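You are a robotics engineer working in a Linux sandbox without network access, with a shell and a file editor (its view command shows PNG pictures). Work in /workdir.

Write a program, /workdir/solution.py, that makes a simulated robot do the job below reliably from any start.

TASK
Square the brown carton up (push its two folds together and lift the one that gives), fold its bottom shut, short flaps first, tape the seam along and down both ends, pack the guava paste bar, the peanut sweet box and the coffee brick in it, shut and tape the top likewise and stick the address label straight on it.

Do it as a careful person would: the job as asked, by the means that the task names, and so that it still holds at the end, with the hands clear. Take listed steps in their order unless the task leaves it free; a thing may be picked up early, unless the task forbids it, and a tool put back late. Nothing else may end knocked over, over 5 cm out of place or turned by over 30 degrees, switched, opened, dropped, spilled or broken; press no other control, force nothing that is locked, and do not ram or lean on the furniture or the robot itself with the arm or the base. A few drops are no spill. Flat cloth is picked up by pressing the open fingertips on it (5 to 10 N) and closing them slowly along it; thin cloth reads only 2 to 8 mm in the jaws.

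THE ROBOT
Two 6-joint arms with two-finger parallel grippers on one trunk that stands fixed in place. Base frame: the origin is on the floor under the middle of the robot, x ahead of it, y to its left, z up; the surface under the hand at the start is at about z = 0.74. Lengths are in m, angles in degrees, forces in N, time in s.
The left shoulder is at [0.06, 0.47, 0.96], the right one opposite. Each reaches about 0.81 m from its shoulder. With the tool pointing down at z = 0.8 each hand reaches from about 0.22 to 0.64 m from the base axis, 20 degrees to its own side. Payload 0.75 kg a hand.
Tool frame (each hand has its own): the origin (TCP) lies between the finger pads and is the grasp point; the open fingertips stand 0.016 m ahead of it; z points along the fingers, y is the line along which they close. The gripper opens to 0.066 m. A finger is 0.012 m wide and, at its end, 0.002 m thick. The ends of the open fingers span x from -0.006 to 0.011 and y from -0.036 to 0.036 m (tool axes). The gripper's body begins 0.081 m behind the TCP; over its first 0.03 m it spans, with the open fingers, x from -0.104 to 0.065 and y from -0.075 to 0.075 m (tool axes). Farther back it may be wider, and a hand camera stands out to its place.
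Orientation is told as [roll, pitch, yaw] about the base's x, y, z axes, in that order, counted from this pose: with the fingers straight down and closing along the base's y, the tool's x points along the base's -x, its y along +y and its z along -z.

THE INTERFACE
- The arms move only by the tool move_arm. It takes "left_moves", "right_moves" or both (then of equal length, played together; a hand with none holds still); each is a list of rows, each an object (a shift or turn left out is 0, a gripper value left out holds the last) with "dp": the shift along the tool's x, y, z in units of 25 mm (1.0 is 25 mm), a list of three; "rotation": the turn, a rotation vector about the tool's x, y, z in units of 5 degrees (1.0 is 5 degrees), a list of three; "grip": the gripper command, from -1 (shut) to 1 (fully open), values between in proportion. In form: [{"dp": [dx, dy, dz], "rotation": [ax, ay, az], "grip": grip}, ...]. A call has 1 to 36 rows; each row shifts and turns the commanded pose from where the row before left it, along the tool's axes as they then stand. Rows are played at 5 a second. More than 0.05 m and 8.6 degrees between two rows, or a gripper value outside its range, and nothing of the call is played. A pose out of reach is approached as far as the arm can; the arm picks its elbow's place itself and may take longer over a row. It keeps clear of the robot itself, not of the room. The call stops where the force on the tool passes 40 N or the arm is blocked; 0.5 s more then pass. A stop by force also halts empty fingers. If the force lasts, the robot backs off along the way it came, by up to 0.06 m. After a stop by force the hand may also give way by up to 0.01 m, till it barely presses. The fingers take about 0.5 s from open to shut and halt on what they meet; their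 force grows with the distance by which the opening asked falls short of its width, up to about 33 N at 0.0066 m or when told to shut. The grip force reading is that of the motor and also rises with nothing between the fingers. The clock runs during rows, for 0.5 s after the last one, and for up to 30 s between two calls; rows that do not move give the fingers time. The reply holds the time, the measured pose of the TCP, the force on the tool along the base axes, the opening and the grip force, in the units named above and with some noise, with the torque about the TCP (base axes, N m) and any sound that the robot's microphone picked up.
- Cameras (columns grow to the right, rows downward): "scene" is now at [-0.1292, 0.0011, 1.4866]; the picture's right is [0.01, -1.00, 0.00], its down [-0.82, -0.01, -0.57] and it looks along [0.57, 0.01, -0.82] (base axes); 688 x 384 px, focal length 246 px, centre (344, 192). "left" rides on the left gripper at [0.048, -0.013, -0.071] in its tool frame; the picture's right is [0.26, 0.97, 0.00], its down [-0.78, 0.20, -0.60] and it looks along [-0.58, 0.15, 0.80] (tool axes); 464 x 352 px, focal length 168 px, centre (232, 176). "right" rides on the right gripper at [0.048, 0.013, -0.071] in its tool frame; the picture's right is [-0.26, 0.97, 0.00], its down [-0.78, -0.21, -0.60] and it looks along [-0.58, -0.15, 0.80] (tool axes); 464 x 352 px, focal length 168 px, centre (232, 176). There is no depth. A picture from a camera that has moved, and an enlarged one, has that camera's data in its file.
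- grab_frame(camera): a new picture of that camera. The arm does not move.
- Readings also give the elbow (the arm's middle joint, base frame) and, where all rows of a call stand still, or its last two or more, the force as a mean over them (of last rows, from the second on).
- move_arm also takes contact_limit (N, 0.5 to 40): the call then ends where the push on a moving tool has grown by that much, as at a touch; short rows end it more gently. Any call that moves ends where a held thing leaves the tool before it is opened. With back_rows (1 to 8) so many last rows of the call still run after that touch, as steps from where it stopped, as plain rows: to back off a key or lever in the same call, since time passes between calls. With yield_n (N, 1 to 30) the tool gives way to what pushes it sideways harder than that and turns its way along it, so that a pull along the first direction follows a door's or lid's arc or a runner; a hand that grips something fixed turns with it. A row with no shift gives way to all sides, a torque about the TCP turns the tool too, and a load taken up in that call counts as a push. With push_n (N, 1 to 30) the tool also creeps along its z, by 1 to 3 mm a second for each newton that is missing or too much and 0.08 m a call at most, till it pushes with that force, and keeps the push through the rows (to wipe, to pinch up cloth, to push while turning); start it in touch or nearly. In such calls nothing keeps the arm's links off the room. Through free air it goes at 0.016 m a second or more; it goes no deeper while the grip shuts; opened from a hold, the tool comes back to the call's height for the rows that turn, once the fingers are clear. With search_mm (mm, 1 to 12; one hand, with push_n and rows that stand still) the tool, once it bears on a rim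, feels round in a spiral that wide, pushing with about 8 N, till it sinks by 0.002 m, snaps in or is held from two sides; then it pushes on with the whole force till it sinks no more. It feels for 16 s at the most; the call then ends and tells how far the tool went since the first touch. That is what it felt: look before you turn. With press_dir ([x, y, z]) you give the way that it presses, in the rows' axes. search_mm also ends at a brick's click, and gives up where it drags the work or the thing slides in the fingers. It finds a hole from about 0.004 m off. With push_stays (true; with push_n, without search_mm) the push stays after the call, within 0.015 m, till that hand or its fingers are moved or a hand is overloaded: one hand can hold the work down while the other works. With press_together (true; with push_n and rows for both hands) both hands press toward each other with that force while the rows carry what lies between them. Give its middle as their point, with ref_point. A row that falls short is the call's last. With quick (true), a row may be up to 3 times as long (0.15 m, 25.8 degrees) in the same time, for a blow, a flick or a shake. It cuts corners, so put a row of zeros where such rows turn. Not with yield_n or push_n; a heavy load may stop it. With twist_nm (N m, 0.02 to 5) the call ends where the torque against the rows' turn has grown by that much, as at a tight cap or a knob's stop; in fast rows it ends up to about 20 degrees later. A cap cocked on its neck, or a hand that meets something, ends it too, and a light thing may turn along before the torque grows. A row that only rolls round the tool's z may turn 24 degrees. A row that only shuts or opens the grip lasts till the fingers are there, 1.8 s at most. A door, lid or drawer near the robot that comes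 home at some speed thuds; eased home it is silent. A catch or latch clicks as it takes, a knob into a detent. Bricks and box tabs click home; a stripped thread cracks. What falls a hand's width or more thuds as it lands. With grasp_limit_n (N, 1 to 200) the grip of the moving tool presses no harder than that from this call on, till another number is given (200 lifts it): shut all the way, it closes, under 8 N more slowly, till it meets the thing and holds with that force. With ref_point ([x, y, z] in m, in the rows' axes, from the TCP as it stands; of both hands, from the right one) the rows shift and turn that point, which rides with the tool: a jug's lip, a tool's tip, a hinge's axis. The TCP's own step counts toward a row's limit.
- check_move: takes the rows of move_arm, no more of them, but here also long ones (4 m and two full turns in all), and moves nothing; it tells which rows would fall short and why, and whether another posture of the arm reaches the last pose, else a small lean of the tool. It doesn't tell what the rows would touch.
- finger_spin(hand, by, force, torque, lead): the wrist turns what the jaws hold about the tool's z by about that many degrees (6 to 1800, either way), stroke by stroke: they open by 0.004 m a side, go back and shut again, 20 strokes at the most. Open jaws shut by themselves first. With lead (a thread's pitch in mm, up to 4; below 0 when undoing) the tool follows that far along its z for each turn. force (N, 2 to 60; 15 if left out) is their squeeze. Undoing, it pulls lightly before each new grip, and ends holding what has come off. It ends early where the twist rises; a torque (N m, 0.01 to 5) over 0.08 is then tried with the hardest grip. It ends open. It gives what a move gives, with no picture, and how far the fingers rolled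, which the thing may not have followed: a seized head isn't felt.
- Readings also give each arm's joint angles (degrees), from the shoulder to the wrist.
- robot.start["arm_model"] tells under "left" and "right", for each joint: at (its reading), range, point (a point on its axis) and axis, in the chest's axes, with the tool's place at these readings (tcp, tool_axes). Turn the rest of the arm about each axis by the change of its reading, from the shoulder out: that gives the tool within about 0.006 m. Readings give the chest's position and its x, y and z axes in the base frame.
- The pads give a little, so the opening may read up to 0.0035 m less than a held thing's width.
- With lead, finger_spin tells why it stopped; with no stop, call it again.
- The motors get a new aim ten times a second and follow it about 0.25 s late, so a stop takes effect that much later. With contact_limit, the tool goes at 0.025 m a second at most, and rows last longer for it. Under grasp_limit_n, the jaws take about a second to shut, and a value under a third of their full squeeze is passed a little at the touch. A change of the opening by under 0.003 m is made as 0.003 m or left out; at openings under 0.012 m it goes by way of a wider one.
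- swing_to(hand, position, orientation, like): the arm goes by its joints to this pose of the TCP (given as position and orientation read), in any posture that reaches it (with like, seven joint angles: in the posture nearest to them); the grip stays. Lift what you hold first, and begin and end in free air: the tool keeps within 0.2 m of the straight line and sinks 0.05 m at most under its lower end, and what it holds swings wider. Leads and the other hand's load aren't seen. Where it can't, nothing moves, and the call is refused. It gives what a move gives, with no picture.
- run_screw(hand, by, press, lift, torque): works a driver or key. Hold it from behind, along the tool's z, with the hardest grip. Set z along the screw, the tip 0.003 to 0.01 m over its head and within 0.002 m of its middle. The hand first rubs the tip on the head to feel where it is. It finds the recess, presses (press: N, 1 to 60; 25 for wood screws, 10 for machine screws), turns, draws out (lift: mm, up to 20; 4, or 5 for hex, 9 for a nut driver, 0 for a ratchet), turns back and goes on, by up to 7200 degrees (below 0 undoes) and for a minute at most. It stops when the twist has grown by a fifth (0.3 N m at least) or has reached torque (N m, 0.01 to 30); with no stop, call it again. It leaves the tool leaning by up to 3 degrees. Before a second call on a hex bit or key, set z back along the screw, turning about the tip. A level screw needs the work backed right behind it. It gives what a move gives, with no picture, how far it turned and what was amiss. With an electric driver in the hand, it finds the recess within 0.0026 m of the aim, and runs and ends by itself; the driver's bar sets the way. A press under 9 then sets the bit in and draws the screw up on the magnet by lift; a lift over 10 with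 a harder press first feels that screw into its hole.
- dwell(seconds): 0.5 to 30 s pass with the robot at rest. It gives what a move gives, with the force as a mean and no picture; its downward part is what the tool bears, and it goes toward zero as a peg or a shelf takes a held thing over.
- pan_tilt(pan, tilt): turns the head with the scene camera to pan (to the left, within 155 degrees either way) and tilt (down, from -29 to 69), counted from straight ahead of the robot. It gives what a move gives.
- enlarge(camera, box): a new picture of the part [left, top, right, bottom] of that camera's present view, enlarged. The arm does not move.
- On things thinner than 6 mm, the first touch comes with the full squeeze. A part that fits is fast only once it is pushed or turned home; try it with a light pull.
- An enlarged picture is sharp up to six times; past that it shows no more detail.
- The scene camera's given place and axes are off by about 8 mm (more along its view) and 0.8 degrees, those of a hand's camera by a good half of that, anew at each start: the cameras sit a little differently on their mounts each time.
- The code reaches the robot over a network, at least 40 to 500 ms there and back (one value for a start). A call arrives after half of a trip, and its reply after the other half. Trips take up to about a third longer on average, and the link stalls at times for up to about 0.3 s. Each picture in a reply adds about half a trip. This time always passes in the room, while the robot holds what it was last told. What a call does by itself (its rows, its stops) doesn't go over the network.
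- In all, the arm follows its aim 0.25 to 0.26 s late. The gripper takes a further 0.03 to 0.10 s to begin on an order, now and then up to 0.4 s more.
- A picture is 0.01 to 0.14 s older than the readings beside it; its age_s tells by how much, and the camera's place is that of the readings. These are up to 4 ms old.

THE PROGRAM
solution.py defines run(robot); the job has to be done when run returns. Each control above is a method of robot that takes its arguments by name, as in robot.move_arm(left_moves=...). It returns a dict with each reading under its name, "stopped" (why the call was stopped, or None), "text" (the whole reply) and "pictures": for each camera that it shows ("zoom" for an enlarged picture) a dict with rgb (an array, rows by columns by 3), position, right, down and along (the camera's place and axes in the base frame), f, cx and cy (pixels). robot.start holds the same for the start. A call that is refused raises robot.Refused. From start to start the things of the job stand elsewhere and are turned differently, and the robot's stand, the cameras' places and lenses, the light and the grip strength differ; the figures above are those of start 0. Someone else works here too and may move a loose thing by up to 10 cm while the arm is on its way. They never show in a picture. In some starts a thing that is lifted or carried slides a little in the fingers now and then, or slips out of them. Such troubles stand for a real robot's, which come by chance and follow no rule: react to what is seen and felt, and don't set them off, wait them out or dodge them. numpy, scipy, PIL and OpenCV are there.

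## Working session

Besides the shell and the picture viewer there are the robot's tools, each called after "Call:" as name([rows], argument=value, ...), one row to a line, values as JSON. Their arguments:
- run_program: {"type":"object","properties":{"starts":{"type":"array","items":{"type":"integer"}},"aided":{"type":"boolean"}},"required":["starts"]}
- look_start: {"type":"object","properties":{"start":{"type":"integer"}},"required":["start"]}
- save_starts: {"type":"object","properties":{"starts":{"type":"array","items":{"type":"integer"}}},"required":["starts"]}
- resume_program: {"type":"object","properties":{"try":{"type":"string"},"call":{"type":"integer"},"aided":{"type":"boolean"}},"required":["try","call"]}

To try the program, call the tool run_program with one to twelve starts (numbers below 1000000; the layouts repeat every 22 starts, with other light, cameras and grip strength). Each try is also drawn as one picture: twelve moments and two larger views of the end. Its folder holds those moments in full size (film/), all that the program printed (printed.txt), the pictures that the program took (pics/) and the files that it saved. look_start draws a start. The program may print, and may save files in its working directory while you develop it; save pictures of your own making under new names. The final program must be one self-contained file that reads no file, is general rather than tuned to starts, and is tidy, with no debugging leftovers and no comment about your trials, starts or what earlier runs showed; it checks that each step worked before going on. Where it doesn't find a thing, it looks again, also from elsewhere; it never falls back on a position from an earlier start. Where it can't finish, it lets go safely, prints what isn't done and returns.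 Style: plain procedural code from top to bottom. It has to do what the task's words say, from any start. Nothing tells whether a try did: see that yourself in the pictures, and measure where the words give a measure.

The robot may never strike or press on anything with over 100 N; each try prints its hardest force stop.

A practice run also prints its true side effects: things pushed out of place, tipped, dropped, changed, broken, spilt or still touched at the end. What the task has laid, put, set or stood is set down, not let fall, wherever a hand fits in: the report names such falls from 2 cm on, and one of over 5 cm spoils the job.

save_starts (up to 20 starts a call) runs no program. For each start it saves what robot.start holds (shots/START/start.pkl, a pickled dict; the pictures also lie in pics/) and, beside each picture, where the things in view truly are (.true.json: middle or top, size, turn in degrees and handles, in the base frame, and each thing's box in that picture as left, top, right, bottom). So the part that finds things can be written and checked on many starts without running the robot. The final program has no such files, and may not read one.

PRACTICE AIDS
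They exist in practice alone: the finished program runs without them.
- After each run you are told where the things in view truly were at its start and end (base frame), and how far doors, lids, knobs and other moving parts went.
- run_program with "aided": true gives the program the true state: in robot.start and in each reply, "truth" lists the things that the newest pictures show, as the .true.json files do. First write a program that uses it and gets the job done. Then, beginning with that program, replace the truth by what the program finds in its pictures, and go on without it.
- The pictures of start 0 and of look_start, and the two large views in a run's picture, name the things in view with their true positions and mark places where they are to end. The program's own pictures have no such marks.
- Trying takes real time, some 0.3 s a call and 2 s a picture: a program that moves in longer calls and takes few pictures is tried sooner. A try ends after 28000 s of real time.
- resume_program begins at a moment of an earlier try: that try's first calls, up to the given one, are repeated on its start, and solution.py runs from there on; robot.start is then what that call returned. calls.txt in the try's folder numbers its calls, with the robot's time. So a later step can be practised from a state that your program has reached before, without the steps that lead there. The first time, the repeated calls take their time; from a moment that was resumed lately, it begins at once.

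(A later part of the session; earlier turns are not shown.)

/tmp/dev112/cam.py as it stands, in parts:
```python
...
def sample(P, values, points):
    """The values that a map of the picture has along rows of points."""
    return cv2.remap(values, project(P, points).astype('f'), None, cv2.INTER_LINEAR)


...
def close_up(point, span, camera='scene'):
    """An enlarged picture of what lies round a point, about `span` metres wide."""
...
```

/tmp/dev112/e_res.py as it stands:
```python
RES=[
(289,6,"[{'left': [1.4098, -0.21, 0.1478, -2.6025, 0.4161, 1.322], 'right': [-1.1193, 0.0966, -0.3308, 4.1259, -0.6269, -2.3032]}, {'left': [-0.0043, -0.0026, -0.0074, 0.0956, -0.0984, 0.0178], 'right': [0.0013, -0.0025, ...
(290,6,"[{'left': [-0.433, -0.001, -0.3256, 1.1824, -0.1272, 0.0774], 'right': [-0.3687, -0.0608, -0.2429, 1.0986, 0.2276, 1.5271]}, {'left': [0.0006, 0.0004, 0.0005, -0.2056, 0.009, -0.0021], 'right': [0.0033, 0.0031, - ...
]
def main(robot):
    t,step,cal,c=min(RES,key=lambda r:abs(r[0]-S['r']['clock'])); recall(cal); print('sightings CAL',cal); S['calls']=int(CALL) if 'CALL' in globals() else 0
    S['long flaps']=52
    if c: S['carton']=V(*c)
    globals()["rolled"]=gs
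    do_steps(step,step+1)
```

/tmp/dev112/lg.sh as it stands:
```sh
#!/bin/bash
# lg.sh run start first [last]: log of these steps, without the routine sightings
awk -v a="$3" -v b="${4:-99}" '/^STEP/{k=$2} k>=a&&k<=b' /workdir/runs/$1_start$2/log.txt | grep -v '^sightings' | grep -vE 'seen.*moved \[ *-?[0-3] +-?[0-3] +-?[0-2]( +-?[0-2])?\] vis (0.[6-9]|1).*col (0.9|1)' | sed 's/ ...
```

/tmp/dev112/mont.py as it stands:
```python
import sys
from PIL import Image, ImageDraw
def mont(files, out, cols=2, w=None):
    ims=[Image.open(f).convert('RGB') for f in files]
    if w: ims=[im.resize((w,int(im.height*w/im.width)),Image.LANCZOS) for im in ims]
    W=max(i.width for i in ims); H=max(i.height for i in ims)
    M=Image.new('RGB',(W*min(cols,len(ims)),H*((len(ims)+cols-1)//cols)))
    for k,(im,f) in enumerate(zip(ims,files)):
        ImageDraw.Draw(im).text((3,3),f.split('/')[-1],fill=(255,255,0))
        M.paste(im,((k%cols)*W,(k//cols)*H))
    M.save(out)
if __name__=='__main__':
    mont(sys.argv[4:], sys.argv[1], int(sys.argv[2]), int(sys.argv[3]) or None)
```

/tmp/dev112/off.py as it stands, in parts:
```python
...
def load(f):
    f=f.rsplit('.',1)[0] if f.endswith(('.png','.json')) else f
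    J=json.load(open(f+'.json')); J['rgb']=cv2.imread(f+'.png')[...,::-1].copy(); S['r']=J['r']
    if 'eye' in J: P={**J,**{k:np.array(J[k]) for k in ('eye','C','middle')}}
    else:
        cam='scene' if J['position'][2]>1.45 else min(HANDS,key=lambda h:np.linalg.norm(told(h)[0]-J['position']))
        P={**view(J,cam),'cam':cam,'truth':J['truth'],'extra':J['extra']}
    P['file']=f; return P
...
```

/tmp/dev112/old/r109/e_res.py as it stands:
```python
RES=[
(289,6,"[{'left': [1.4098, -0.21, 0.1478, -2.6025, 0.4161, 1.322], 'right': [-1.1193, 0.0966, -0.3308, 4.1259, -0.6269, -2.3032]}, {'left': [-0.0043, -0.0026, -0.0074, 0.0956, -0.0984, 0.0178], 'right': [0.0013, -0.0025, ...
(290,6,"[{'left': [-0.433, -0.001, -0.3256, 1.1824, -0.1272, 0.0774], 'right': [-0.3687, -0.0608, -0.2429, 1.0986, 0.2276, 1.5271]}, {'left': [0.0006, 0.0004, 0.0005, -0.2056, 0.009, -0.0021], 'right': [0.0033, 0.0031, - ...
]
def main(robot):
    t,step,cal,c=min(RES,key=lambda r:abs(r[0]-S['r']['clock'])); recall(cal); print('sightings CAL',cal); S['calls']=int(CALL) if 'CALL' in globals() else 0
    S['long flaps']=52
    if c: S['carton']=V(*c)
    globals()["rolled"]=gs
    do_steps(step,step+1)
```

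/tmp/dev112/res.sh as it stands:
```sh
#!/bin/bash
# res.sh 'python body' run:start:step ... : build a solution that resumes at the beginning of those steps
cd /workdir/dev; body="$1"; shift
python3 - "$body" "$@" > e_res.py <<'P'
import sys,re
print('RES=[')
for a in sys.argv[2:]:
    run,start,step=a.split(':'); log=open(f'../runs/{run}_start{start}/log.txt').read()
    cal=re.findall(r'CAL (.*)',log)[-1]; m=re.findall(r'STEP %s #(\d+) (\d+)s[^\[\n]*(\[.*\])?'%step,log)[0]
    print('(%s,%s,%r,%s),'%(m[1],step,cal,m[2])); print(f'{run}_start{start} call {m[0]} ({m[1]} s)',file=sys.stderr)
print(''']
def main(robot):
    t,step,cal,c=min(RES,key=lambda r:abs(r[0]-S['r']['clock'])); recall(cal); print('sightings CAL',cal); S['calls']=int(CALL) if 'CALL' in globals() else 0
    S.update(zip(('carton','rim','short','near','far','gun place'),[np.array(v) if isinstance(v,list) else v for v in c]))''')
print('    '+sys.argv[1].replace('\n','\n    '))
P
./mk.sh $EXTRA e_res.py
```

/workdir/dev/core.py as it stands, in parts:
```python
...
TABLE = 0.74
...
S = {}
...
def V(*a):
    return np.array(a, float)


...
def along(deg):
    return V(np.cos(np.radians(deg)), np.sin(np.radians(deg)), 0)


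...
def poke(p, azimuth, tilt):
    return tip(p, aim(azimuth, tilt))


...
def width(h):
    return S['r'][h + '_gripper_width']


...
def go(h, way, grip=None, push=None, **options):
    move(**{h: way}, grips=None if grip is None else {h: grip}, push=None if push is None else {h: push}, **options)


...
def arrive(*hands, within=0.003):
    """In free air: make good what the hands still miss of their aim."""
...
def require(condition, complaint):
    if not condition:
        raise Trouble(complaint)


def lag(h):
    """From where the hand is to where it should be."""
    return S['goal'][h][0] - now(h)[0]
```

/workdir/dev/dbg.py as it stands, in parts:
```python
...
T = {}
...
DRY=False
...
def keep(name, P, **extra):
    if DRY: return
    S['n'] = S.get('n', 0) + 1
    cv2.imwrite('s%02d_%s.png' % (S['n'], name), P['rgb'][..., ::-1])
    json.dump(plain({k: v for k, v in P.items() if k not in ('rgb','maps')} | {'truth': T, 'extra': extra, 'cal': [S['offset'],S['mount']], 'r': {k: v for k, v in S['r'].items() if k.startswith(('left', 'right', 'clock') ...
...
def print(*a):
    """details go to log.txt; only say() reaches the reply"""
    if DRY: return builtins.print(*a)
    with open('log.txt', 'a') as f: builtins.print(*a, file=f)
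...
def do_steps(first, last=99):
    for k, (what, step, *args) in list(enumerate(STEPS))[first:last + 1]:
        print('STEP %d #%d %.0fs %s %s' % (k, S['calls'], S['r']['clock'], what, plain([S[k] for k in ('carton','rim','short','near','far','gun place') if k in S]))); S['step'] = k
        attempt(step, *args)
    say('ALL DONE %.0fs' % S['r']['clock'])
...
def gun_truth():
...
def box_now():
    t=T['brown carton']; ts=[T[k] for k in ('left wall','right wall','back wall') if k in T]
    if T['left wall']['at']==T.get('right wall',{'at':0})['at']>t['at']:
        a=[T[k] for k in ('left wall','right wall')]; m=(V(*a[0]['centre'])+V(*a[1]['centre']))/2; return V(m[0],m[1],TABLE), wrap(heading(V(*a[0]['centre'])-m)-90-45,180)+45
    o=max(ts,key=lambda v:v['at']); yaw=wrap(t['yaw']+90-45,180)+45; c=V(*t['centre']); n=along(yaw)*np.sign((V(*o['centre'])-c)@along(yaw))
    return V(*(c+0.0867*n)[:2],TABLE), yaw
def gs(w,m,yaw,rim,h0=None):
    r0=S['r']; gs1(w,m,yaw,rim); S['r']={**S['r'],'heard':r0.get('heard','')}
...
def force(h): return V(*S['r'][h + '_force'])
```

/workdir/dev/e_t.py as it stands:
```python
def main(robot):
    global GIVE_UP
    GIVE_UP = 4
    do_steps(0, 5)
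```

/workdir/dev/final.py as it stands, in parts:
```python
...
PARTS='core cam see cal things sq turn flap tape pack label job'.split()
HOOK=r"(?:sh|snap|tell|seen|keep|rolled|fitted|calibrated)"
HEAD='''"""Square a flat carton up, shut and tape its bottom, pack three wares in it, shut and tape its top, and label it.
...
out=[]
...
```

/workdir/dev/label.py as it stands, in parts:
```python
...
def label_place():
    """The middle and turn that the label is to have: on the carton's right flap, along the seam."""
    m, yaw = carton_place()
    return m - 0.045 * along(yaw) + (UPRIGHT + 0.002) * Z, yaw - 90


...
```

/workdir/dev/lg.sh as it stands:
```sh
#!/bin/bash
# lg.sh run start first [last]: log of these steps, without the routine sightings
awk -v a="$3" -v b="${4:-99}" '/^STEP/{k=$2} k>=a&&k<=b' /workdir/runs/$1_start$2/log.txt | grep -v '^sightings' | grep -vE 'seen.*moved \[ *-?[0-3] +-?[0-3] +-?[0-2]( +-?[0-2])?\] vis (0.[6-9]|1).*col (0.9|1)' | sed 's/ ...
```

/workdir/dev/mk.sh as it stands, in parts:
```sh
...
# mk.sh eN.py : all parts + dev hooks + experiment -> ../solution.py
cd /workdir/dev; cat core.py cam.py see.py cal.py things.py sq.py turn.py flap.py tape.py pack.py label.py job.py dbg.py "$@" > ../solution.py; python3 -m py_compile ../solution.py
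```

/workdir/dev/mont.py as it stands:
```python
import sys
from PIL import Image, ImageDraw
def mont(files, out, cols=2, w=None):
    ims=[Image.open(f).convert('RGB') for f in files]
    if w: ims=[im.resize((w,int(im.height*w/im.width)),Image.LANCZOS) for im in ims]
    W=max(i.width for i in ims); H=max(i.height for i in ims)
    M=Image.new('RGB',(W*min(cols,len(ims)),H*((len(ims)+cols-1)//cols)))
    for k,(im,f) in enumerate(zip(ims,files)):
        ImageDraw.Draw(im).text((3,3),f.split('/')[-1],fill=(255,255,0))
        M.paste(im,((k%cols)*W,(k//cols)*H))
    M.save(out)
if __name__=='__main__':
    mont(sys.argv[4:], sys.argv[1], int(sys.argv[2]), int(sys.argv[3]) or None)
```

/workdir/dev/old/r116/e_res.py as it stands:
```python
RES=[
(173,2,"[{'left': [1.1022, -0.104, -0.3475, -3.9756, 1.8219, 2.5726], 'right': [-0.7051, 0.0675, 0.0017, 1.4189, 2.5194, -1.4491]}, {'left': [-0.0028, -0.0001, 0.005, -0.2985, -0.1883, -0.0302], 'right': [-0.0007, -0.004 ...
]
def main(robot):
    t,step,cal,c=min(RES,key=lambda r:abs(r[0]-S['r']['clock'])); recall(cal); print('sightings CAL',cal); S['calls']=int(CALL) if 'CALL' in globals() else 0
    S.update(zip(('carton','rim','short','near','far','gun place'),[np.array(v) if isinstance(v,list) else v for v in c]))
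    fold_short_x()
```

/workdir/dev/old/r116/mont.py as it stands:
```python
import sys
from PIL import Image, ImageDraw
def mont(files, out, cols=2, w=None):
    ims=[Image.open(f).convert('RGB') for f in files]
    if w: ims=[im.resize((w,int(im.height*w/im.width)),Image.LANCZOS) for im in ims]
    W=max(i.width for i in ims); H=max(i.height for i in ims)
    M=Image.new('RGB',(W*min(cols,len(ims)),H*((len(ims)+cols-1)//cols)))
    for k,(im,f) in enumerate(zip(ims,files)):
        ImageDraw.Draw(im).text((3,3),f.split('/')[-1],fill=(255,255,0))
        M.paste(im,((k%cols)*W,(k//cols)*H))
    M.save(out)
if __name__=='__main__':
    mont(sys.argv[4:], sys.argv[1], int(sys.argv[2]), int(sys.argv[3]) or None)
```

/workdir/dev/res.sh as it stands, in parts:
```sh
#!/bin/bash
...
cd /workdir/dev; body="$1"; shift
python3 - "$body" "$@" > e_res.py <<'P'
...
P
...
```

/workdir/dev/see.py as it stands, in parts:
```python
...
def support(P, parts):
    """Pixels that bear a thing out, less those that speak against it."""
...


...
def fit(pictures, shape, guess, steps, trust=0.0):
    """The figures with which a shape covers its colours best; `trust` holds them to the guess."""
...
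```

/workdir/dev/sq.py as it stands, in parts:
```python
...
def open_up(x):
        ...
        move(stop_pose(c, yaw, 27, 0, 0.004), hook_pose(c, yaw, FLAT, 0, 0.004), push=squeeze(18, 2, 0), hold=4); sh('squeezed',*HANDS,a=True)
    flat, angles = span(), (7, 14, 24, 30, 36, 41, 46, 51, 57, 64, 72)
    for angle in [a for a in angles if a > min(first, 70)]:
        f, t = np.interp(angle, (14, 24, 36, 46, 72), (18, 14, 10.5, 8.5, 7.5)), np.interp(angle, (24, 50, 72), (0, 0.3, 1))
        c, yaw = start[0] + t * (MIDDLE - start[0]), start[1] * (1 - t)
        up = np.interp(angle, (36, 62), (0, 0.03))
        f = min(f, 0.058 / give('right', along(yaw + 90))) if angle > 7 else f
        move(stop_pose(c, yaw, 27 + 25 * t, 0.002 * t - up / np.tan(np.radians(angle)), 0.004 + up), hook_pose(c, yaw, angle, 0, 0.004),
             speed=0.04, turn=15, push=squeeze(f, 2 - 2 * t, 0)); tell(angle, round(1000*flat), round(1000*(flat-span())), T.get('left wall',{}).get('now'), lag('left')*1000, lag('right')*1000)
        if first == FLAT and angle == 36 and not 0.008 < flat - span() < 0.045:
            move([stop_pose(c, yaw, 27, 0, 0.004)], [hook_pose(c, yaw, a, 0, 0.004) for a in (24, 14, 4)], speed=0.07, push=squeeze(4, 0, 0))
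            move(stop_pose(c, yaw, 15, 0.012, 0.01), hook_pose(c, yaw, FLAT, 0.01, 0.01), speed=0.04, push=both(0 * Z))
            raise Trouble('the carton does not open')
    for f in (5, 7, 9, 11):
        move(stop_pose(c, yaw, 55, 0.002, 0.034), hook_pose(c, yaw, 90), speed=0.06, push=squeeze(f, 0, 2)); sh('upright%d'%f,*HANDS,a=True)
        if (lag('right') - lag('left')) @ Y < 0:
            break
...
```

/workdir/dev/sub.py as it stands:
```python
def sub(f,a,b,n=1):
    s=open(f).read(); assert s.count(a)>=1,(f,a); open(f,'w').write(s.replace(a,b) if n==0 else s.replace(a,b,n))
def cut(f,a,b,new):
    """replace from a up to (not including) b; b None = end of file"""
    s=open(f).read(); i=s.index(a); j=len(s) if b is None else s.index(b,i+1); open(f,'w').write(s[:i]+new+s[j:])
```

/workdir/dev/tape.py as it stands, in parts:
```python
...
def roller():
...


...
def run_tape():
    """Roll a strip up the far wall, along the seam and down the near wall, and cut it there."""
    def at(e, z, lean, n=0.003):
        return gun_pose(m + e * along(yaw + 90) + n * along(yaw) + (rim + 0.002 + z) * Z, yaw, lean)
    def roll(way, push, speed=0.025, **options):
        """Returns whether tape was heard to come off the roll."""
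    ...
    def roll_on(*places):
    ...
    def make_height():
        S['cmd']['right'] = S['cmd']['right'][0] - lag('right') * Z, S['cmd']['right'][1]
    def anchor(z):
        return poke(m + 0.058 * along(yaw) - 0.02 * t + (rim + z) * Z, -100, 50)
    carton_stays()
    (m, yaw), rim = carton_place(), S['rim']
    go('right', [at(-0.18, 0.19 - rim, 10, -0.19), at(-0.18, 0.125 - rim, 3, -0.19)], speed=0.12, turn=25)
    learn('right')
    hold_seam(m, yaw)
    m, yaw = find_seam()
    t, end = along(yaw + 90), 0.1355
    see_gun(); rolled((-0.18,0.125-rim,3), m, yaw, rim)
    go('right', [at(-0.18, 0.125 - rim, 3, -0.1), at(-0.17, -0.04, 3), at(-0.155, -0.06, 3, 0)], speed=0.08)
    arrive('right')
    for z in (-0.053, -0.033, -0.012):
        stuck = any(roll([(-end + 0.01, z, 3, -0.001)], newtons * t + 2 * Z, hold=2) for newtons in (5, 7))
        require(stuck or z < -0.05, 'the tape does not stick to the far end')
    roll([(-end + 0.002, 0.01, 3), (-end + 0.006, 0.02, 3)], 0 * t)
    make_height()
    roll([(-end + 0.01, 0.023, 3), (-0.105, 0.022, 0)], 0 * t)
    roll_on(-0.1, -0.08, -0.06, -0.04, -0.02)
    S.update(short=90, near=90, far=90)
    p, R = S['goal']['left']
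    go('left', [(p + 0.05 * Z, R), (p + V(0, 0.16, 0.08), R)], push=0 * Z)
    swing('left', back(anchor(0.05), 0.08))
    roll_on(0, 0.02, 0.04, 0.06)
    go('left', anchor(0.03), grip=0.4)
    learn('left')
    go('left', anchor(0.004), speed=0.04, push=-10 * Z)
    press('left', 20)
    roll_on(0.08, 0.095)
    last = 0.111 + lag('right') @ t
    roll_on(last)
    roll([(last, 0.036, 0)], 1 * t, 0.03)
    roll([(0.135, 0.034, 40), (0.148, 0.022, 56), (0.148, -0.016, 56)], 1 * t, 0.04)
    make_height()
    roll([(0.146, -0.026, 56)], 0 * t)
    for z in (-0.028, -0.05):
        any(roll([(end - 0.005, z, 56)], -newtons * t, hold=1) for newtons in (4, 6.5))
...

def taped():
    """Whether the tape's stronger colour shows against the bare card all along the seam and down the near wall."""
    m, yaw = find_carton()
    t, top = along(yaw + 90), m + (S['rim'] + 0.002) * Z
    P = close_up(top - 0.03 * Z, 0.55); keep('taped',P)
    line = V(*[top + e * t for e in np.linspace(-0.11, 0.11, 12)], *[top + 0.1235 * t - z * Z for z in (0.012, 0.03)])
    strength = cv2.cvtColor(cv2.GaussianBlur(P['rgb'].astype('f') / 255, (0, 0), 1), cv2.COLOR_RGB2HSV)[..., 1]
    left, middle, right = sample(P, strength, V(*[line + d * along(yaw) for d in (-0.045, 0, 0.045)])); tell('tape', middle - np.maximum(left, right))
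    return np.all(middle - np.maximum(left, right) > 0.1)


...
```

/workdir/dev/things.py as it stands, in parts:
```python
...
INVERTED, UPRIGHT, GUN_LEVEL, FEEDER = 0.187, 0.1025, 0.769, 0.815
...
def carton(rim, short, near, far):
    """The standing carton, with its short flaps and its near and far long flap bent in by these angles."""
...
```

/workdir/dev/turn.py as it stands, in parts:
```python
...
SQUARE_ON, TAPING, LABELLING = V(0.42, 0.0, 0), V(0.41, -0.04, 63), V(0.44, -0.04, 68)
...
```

```bash
cd /workdir/dev; python3 - <<'EOF'
from sub import *
f='tape.py'
sub(f,"def at(e, z, lean, n=0.003):","def at(e, z, lean, n=0.007):")
cut(f,"    go('right', [at(-0.18, 0.125 - rim, 3, -0.1)","    S.update(short=90",'''    go('right', [at(-0.18, 0.125 - rim, 3, -0.1), at(-0.17, -0.04, 9, 0), at(-0.155, -0.06, 9, 0)], speed=0.08)
    arrive('right')
    for z in (-0.053, -0.033, -0.012):
        stuck = any(roll([(-end + 0.01, z, 9, -0.001)], newtons * t + 2 * Z, hold=2) for newtons in (5, 7))
        require(stuck or z < -0.05, 'the tape does not stick to the far end')
    roll([(-end + 0.002, 0.01, 9), (-end + 0.006, 0.02, 9)], 0 * t)
    make_height()
    roll([(-end + 0.01, 0.025, 9), (-0.095, 0.024, 0)], 0 * t)
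    roll_on(-0.092, -0.074, -0.056, -0.038, -0.02)
''')
cut(f,"    roll_on(0.08, 0.095)","def taped",'''    roll_on(0.078, 0.096)
    last = 0.114 + lag('right') @ t
    roll_on(last)
    roll([(last, 0.036, 0)], 1 * t, 0.03)
    roll([(0.138, 0.034, 40), (0.157, 0.022, 56, 0.01), (0.157, -0.01, 56, 0.01)], 1 * t, 0.04)
    make_height()
    roll([(0.152, -0.02, 56, 0.01)], 0 * t)
    for z, pushes in ((-0.02, (2, 4, 6.5)), (-0.048, (4, 6.5))):
        any(roll([(end - 0.005, z, 56, 0.01)], -newtons * t, hold=1) for newtons in pushes)
    for lean in (46, 38, 32):
        roll([(end - 0.007, -0.05, lean)], -5 * t, turn=12)
    roll([(end + 0.012, -0.045, 45), (end + 0.015, 0.0, 52), (0.13, 0.035, 55)], 0 * t, 0.05)


''')
sub(f,"    roll_on(0, 0.02, 0.04, 0.06)\n","    roll_on(0, 0.02, 0.04, 0.06); sighted(m, yaw, rim)\n")
open('dbg.py','a').write('''def sighted(m, yaw, rim):
    if DRY or not T: return
    c,G=gun_truth(); box=box_now(); P=close_up(roller()+0.03*along(yaw+90),0.25)
    keep('roller',P,gun=[c,G],box=box,seen=[m,yaw],fk=roller(),rim=rim); gs((0.06,0.012,0),m,yaw,rim)
''')
sub('final.py','rolled|fitted','rolled|sighted|fitted')
EOF
grep -n "def cut" -A6 sub.py; sed -n '/^def run_tape/,/^def taped/p' tape.py | tail -42 | head -20; python3 - <<'EOF'
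import re,glob,numpy as np
# carton as seen right after a carry to TAPING
for f in sorted(glob.glob('/workdir/runs/137_start*/log.txt')):
    log=open(f).read(); out=[]
    for blk in re.split(r'\n(?=held )',log)[:-1]:
        m=re.findall(r'seen stays brown5 scene \[(.*?)\]',blk); out.append(','.join(m[-1].split()))
    print(f.split('/')[3],out)
EOF
```

```text
3:def cut(f,a,b,new):
4-    """replace from a up to (not including) b; b None = end of file"""
5-    s=open(f).read(); i=s.index(a); j=len(s) if b is None else s.index(b,i+1); open(f,'w').write(s[:i]+new+s[j:])
        return poke(m + 0.058 * along(yaw) - 0.02 * t + (rim + z) * Z, -100, 50)
    carton_stays()
    (m, yaw), rim = carton_place(), S['rim']
    go('right', [at(-0.18, 0.19 - rim, 10, -0.19), at(-0.18, 0.125 - rim, 3, -0.19)], speed=0.12, turn=25)
    learn('right')
    hold_seam(m, yaw)
    m, yaw = find_seam()
    t, end = along(yaw + 90), 0.1355
    see_gun(); rolled((-0.18,0.125-rim,3), m, yaw, rim)
    go('right', [at(-0.18, 0.125 - rim, 3, -0.1), at(-0.17, -0.04, 9, 0), at(-0.155, -0.06, 9, 0)], speed=0.08)
    arrive('right')
    for z in (-0.053, -0.033, -0.012):
        stuck = any(roll([(-end + 0.01, z, 9, -0.001)], newtons * t + 2 * Z, hold=2) for newtons in (5, 7))
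        require(stuck or z < -0.05, 'the tape does not stick to the far end')
    roll([(-end + 0.002, 0.01, 9), (-end + 0.006, 0.02, 9)], 0 * t)
    make_height()
    roll([(-end + 0.01, 0.025, 9), (-0.095, 0.024, 0)], 0 * t)
    roll_on(-0.092, -0.074, -0.056, -0.038, -0.02)
    S.update(short=90, near=90, far=90)
    p, R = S['goal']['left']
137_start44 ['398,-32,61', '409,-42,64']
137_start45 ['405,-36,61', '405,-36,63']
137_start47 ['396,-33,61', '411,-42,63']
137_start51 ['404,-34,60', '411,-39,60']
137_start54 ['412,-40,62', '405,-39,62']
137_start55 ['408,-33,60', '406,-36,63']
137_start56 ['397,-29,61', '412,-41,62']
137_start57 ['400,-30,60', '410,-38,62']
137_start58 ['404,-42,59', '406,-41,61', '412,-45,62', '412,-45,61']
137_start59 ['398,-34,62', '408,-40,63']
137_start60 ['399,-33,60', '405,-39,63']
137_start61 ['402,-27,60', '407,-35,64']
```

```bash
cd /workdir/dev; ./res.sh "globals().update(rolled=gs,GIVE_UP=1); do_steps(5,5)" 139:1004:5 137:58:5 137:51:5 137:47:5
```

```text
139_start1004 call 164 (306 s)
137_start58 call 164 (248 s)
137_start51 call 179 (292 s)
137_start47 call 162 (241 s)
```

Call:
resume_program(try="137_start47", call=162, aided=true)

```text
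start 47: the program ran to its end; ended at 377 s after 126 calls; force stops 0; side effects: none; picture: runs/143_start47/film.png
truly, at the start (base frame, m): guava paste bar middle [0.385, 0.406, 0.759], turned 57.0 degrees; brown carton inside top [0.391, 0.114, 0.828], turned -96.0 degrees; peanut sweet box middle [0.532, 0.4, 0.759], turned -79.0 degrees; coffee brick middle [0.676, 0.302, 0.761], turned 1.0 degrees; address label middle [0.487, -0.466, 0.815], turned -85.0 degrees; brown carton back bottom flap middle [0.325, -0.05, 0.752], turned to 0.0 degrees (shut 90.0, open 0.0); brown carton back wall middle [0.418, -0.059, 0.752], turned to 178.0 degrees (shut 90.0, open 0.0); brown carton left bottom flap middle [0.35, 0.154, 0.749], turned to 0.0 degrees (shut 90.0, open 0.0); brown carton back top flap middle [0.512, -0.069, 0.752], turned to 0.0 degrees (shut 90.0, open 0.0); brown carton front bottom flap middle [0.342, 0.119, 0.742], turned to 0.0 degrees (shut 90.0, open 0.0); brown carton left wall middle [0.439, 0.145, 0.749], turned to 2.0 degrees (shut 90.0, open 0.0); brown carton front top flap middle [0.529, 0.1, 0.742], turned to 0.0 degrees (shut 90.0, open 0.0); brown carton left top flap middle [0.529, 0.135, 0.749], turned to 0.0 degrees (shut 90.0, open 0.0); red tape gun middle [0.556, -0.304, 0.769], turned 4.0 degrees
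truly, at the end (base frame, m): brown carton middle [0.348, -0.108, 0.876], turned -30.0 degrees; guava paste bar middle [0.385, 0.406, 0.759], turned 57.0 degrees; brown carton inside top [0.391, -0.032, 0.921], turned -30.0 degrees; peanut sweet box middle [0.532, 0.4, 0.759], turned -79.0 degrees; coffee brick middle [0.676, 0.302, 0.761], turned 1.0 degrees; address label middle [0.487, -0.466, 0.815], turned -85.0 degrees; label feeder middle [0.513, -0.464, 0.777], turned -85.0 degrees
truly, parts that move: brown carton back bottom flap turns from 90 (shut) to 0 (open) degrees: 0 at the start, 0 to 90.4 on the way, 90.4 at the end; brown carton back wall turns from 90 (shut) to 0 (open) degrees: 178 at the start, 89.7 to 178 on the way, 89.9 at the end; brown carton left bottom flap turns from 90 (shut) to 0 (open) degrees: 0 at the start, 0 to 91.8 on the way, 91.7 at the end; brown carton back top flap turns from 90 (shut) to 0 (open) degrees: 0 at the start, -0.3 to 0.4 on the way, 0.1 at the end; brown carton front bottom flap turns from 90 (shut) to 0 (open) degrees: 0 at the start, 0 to 90.3 on the way, 90.2 at the end; brown carton left wall turns from 90 (shut) to 0 (open) degrees: 2 at the start, 2 to 90.3 on the way, 90.1 at the end; brown carton front top flap turns from 90 (shut) to 0 (open) degrees: 0 at the start, 0 to 1 on the way, 1 at the end; brown carton left top flap turns from 90 (shut) to 0 (open) degrees: 0 at the start, 0 to 0 on the way, 0 at the end
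ALL DONE 376s
```

Call:
resume_program(try="139_start1004", call=164, aided=true)

```text
start 1004: the program ran to its end; ended at 479 s after 114 calls; force stops 0; side effects: none; picture: runs/144_start1004/film.png
truly, at the start (base frame, m): guava paste bar middle [0.367, 0.407, 0.759], turned 110.0 degrees; brown carton inside top [0.426, 0.087, 0.828], turned -97.0 degrees; peanut sweet box middle [0.501, 0.428, 0.759], turned 81.0 degrees; coffee brick middle [0.641, 0.323, 0.761], turned -129.0 degrees; address label middle [0.456, -0.474, 0.815], turned -66.0 degrees; brown carton left bottom flap middle [0.385, 0.128, 0.749], turned to 0.0 degrees (shut 90.0, open 0.0); brown carton back bottom flap middle [0.357, -0.075, 0.752], turned to 0.0 degrees (shut 90.0, open 0.0); brown carton left wall middle [0.475, 0.117, 0.749], turned to 2.0 degrees (shut 90.0, open 0.0); brown carton front bottom flap middle [0.377, 0.093, 0.742], turned to 0.0 degrees (shut 90.0, open 0.0); brown carton back wall middle [0.45, -0.087, 0.752], turned to 178.0 degrees (shut 90.0, open 0.0); brown carton left top flap middle [0.564, 0.106, 0.749], turned to 0.0 degrees (shut 90.0, open 0.0); brown carton front top flap middle [0.564, 0.07, 0.742], turned to 0.0 degrees (shut 90.0, open 0.0); brown carton back top flap middle [0.543, -0.098, 0.752], turned to 0.0 degrees (shut 90.0, open 0.0)
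truly, at the end (base frame, m): brown carton middle [0.369, -0.117, 0.876], turned -26.0 degrees; guava paste bar middle [0.367, 0.407, 0.759], turned 110.0 degrees; brown carton inside top [0.407, -0.039, 0.921], turned -26.0 degrees; peanut sweet box middle [0.501, 0.428, 0.759], turned 81.0 degrees; coffee brick middle [0.641, 0.323, 0.761], turned -129.0 degrees; address label middle [0.456, -0.474, 0.815], turned -66.0 degrees; label feeder middle [0.48, -0.464, 0.777], turned -66.0 degrees
truly, parts that move: brown carton left bottom flap turns from 90 (shut) to 0 (open) degrees: 0 at the start, 0 to 95.1 on the way, 94.1 at the end; brown carton back bottom flap turns from 90 (shut) to 0 (open) degrees: 0 at the start, 0 to 90.6 on the way, 90.5 at the end; brown carton left wall turns from 90 (shut) to 0 (open) degrees: 2 at the start, 2 to 90.3 on the way, 90.2 at the end; brown carton front bottom flap turns from 90 (shut) to 0 (open) degrees: 0 at the start, 0 to 90.5 on the way, 90.3 at the end; brown carton back wall turns from 90 (shut) to 0 (open) degrees: 178 at the start, 89.7 to 178 on the way, 89.8 at the end; brown carton left top flap turns from 90 (shut) to 0 (open) degrees: 0 at the start, 0 to 0 on the way, -0 at the end; brown carton front top flap turns from 90 (shut) to 0 (open) degrees: 0 at the start, 0 to 1.2 on the way, -0 at the end; brown carton back top flap turns from 90 (shut) to 0 (open) degrees: 0 at the start, 0 to 1.4 on the way, 1.4 at the end
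ALL DONE 475s
```

```bash
cd /workdir/dev; for a in "143 47" "144 1004"; do W=130 ./lg.sh $a 5 | grep "roll\|tape\|TROUB\|laid\|reach" | grep -v "roll -\?[0-7][0-9]\?,12" | sed 's/ axis [^ ]*//'; done
```

```text
 roll -180,-62,3 fk -180,-192,-73 true -188,-191,-75 psi3 twist -0,1,1 F 0,-0,-2 w21.8 box 3,-1,-1 
 roll -126,-53,9 fk -111,5,-50 true -135,4,-53 psi13 twist 0,-0,6 F -11,13,-3 w23.0 box 3,-1,-1 
 roll -126,-53,9 fk -104,7,-48 true -135,6,-51 psi13 twist -0,-0,8 F -9,10,-4 w23.7 box 5,-1,-1 
 roll -126,-33,9 fk -102,8,-22 true -136,8,-25 psi14 twist -0,-0,8 F -2,-2,-8 w23.4 box 6,-2,-1 HEARD rip
 roll -126,-12,9 fk -103,8,-4 true -135,7,-6 psi14 twist -0,-1,8 F 3,-12,-10 w23.4 box 5,-1,-1 
 roll -126,-12,9 fk -99,9,-2 true -133,9,-5 psi13 twist -0,-0,8 F 1,-12,-10 w23.4 box 8,-3,-1 HEARD rip
 roll -130,20,9 fk -126,9,26 true -134,4,22 psi10 twist -0,-1,1 F 5,-12,-10 w21.8 box 4,-0,-1 HEARD rip
 roll -95,24,0 fk -96,7,25 true -102,2,19 psi1 twist -0,-1,1 F 7,-14,-12 w21.8 box 4,-0,-1 
 roll -92,12,0 fk -91,11,15 true -95,-0,11 psi1 twist 0,-2,0 F -6,10,10 w21.8 box 4,-0,-1 HEARD rip
 roll 96,12,0 fk 99,13,15 true 96,-2,12 psi-0 twist 0,-3,0 F -2,3,8 w21.8 box 4,-0,-1 HEARD rip
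 roll 112,12,0 fk 117,12,15 true 115,-4,11 psi-1 twist -0,-4,-0 F -1,2,6 w21.8 box 4,-0,-1 HEARD rip
 roll 112,36,0 fk 122,8,22 true 119,-7,19 psi-1 twist 0,-3,-0 F 1,-9,-9 w21.8 box 4,-0,-1 
 roll 157,-10,56 fk 162,12,-17 true 156,-2,-22 psi55 twist 0,-3,-0 F 7,8,-3 w21.8 box 4,-0,-1 
 roll 152,-20,56 fk 149,12,-30 true 142,-2,-31 psi57 twist 0,-3,0 F 12,15,-5 w21.8 box 4,-0,-1 
 roll 130,-20,56 fk 134,14,-26 true 136,-1,-38 psi53 twist 0,-3,-4 F 13,13,-4 w23.0 box 4,-0,-1 
 roll 130,-20,56 fk 129,15,-22 true 139,0,-41 psi51 twist 0,-3,-7 F 11,9,-6 w23.7 box 4,-0,-1 HEARD rip
 roll 130,-48,56 fk 127,14,-46 true 139,-4,-67 psi50 twist 1,-3,-8 F 4,1,1 w23.7 box 4,-0,-1 
 roll 130,-48,56 fk 126,16,-46 true 140,-3,-68 psi50 twist 1,-3,-8 F 4,-4,-2 w24.0 box 4,-0,-1 
 roll 128,-50,46 fk 121,13,-48 true 141,-6,-69 psi40 twist 1,-4,-9 F 13,12,-3 w24.6 box 3,-1,-1 
 roll 128,-50,38 fk 126,14,-47 true 148,-7,-64 psi33 twist 1,-4,-9 F 14,12,-1 w24.3 box 3,-1,-1 
 roll 128,-50,32 fk 129,14,-45 true 154,-8,-60 psi26 twist 0,-4,-9 F 13,11,0 w24.3 box 3,-1,-1 
 roll 130,35,55 fk 128,8,25 true 141,-8,6 psi48 twist 1,-3,-7 F 2,3,-8 w23.7 box 3,-1,-1 
laid 363s |r 517 -323 760 lag -6,1,13 F-4,-2,6 w21.8 HEARD snap
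 tape [0.311 0.291 0.281 0.297 0.289 0.295 0.298 0.294 0.299 0.299 0.292 0.317 0.315 0.308]
 roll -180,-62,3 fk -181,-192,-72 true -196,-193,-74 psi3 twist 0,-0,1 F 1,-1,-1 w21.8 box 6,4,0 
 roll -126,-53,9 fk -118,3,-51 true -137,0,-52 psi10 twist 0,-0,3 F -11,13,-2 w21.8 box 6,4,0 HEARD rip
 roll -126,-33,9 fk -115,3,-25 true -136,1,-26 psi10 twist -0,-0,3 F -4,-4,-8 w21.8 box 8,4,0 HEARD rip
 roll -126,-12,9 fk -114,5,-3 true -134,2,-4 psi10 twist -0,-1,3 F 0,-12,-10 w21.8 box 8,4,0 HEARD rip
 roll -130,20,9 fk -127,8,26 true -140,5,25 psi10 twist -0,-0,1 F 4,-12,-11 w21.8 box 6,4,0 HEARD rip
 roll -95,24,0 fk -96,7,25 true -107,4,23 psi1 twist -0,-1,1 F 4,-7,-7 w21.8 box 6,4,0 
 roll -92,12,0 fk -90,10,12 true -100,2,12 psi1 twist 0,-2,1 F -6,11,10 w21.8 box 6,4,0 
 roll -92,12,0 fk -90,11,12 true -103,3,11 psi2 twist 0,-2,1 F -6,9,11 w21.8 box 6,4,0 
 roll -92,12,0 fk -90,12,12 true -100,2,12 psi1 twist 0,-2,0 F -5,10,13 w21.8 box 6,4,0 
 roll 96,12,0 fk 96,11,13 true 86,-4,11 psi0 twist -0,-3,1 F -2,7,11 w21.8 box 7,5,0 HEARD rip
 roll 116,12,0 fk 118,10,13 true 108,-5,11 psi-0 twist -0,-3,1 F -1,7,12 w21.8 box 7,5,0 HEARD rip
 roll 116,36,0 fk 123,6,22 true 113,-11,20 psi-0 twist -0,-3,1 F -0,-10,-10 w21.8 box 7,5,0 
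 roll 157,-10,56 fk 155,8,-23 true 145,-10,-24 psi57 twist 0,-2,1 F 1,-1,-1 w21.8 box 6,5,0 
 roll 152,-20,56 fk 148,9,-20 true 139,-8,-20 psi58 twist 0,-2,1 F 12,12,-3 w21.8 box 6,5,0 
 roll 130,-20,56 fk 145,11,-18 true 138,-8,-20 psi56 twist 0,-2,-0 F 17,10,-3 w21.8 box 6,5,0 HEARD rip
 roll 130,-48,56 fk 142,14,-41 true 137,-7,-46 psi56 twist 0,-3,-1 F 5,-5,-1 w22.1 box 6,5,0 HEARD rip
 roll 128,-50,46 fk 132,11,-43 true 138,-4,-53 psi43 twist 0,-2,-5 F 14,9,-4 w23.4 box 6,5,0 
 roll 128,-50,38 fk 133,12,-43 true 138,-5,-52 psi35 twist 0,-2,-5 F 14,8,-2 w23.4 box 6,6,0 HEARD snap
 roll 128,-50,32 fk 134,12,-44 true 142,-6,-50 psi29 twist 0,-3,-5 F 12,7,-2 w23.4 box 6,6,0 
 roll 130,35,55 fk 121,6,36 true 136,-5,24 psi51 twist 0,-2,-5 F 6,8,-5 w23.4 box -3,6,2 
laid 460s |r 542 -284 760 lag -6,-0,10 F-5,-2,8 w21.8 
 tape [0.374 0.36 0.357 0.355 0.356 0.364 0.365 0.351 0.367 0.373 0.363 0.375 0.426 0.415]
```

```bash
cd /workdir/dev; cat > k82.py <<'EOF'
exec(open('off.py').read())
for r in sys.argv[1:]:
  for d in sorted(glob.glob(f'../runs/{r}_start*')):
    out=[]
    for f in sorted(glob.glob(d+'/s*_taped.png')):
        P=load(f); T=P['truth']; rim=INVERTED if T['inside']['top'][2]>0.9 and P['r']['clock']-T['inside']['at']<200 else UPRIGHT
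        best=None
        for rim in (INVERTED,UPRIGHT):
            x=fit([P],carton(rim,90,90,90),V(0.405,-0.04,62),V(0.008,0.008,4)); s=support(P,carton(rim,90,90,90)(*x))
            if best is None or s>best[0]: best=s,x,rim
        _,x,rim=best; n,t=along(x[2]),along(x[2]+90); top=V(*x[:2],TABLE+rim+0.002)
        line=V(*[top+0.1235*t-z*Z for z in np.arange(-0.01,0.09,0.001)])
        sat=cv2.cvtColor(cv2.GaussianBlur(P['rgb'].astype('f')/255,(0,0),1),cv2.COLOR_RGB2HSV)[...,1]
        a,b,c=sample(P,sat,V(*[line+k*n for k in (-0.045,0,0.045)])); on=(b-np.maximum(a,c)>0.1)
        out.append('%s%d'%('B' if rim==INVERTED else 'T',np.flatnonzero(on).max()-10))
    print(d.split('/')[-1],*out)
EOF
python3 k82.py 137 143 144; python3 mont.py /tmp/m.png 2 600 ../runs/143_start47/s*_roller.png ../runs/144_start1004/s*_roller.png
```

```text
137_start44 B64 T89
137_start45 B63 T89
137_start47 B65 T89
137_start51 B66 T89
137_start54 B75 T89
137_start55 B69 T89
137_start56 B68 T89
137_start57 B69 T89
137_start58 B65 T89 T89 T89 T89
137_start59 B65 T89
137_start60 B65 T89
137_start61 B66 T89
143_start47 B69
144_start1004 B62
```

View /tmp/m.png

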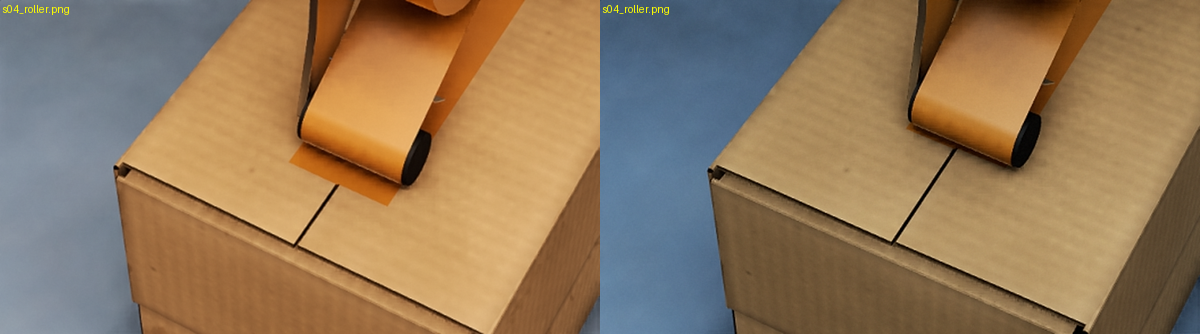

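```bash
cd /workdir/dev; python3 - <<'EOF'
from sub import *
f='tape.py'
sub(f,"; sighted(m, yaw, rim)","")
cut(f,"    for z, pushes in (","    roll([(end + 0.012",'''    for z, pushes in ((-0.02, (2, 4, 6.5)), (-0.053, (4, 6.5))):
        any(roll([(end - 0.005, z + droop(), 56, 0.01)], -newtons * t, hold=1) for newtons in pushes)
    z = -0.053 + droop()
    for lean in (46, 38, 32):
        roll([(end - 0.007, z, lean)], -5 * t, turn=12)
''')
sub(f,"    def anchor(z):\n        return poke(m + 0.058",'''    def droop():
        """How far the roller has sunk by prying the jaws apart."""
        return 8 * (width('right') - shut)
    def anchor(z):
        return poke(m + 0.058''')
sub(f,"    t, end = along(yaw + 90), 0.1355\n","    t, end, shut = along(yaw + 90), 0.1355, width('right')\n")
sub('label.py',"m - 0.045 * along(yaw)","m - 0.042 * along(yaw)")
sub('sq.py',"lag('left')*1000, lag('right')*1000)","(lag('left')*1000).round(), (lag('right')*1000).round(), force('left').round(), force('right').round(), S['q']['right'].round(), round(f,1))")
s=open('k82.py').read().replace("np.flatnonzero(on).max()-10","(np.flatnonzero(~on[20:]).tolist()+[80])[0]+10"); open('k82.py','w').write(s)
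open('e_t.py','w').write('''def main(robot):
    def some(w, *a): (gs if round(1000*w[0]) in (-92,96,130,152,128) or 105<1000*w[0]<125 else rolled0)(w, *a)
    rolled0 = rolled; globals().update(rolled=some)
    do_steps(0)
''')
EOF
python3 k82.py 137 | tr '\n' ';'; ./mk.sh e_t.py
```

```text
137_start44 B65 T90;137_start45 B64 T90;137_start47 B66 T43;137_start51 B67 T90;137_start54 B76 T90;137_start55 B70 T90;137_start56 B69 T90;137_start57 B70 T90;137_start58 B66 T21 T22 T21 T90;137_start59 B66 T90;137_start60 B66 T90;137_start61 B67 T90;
```

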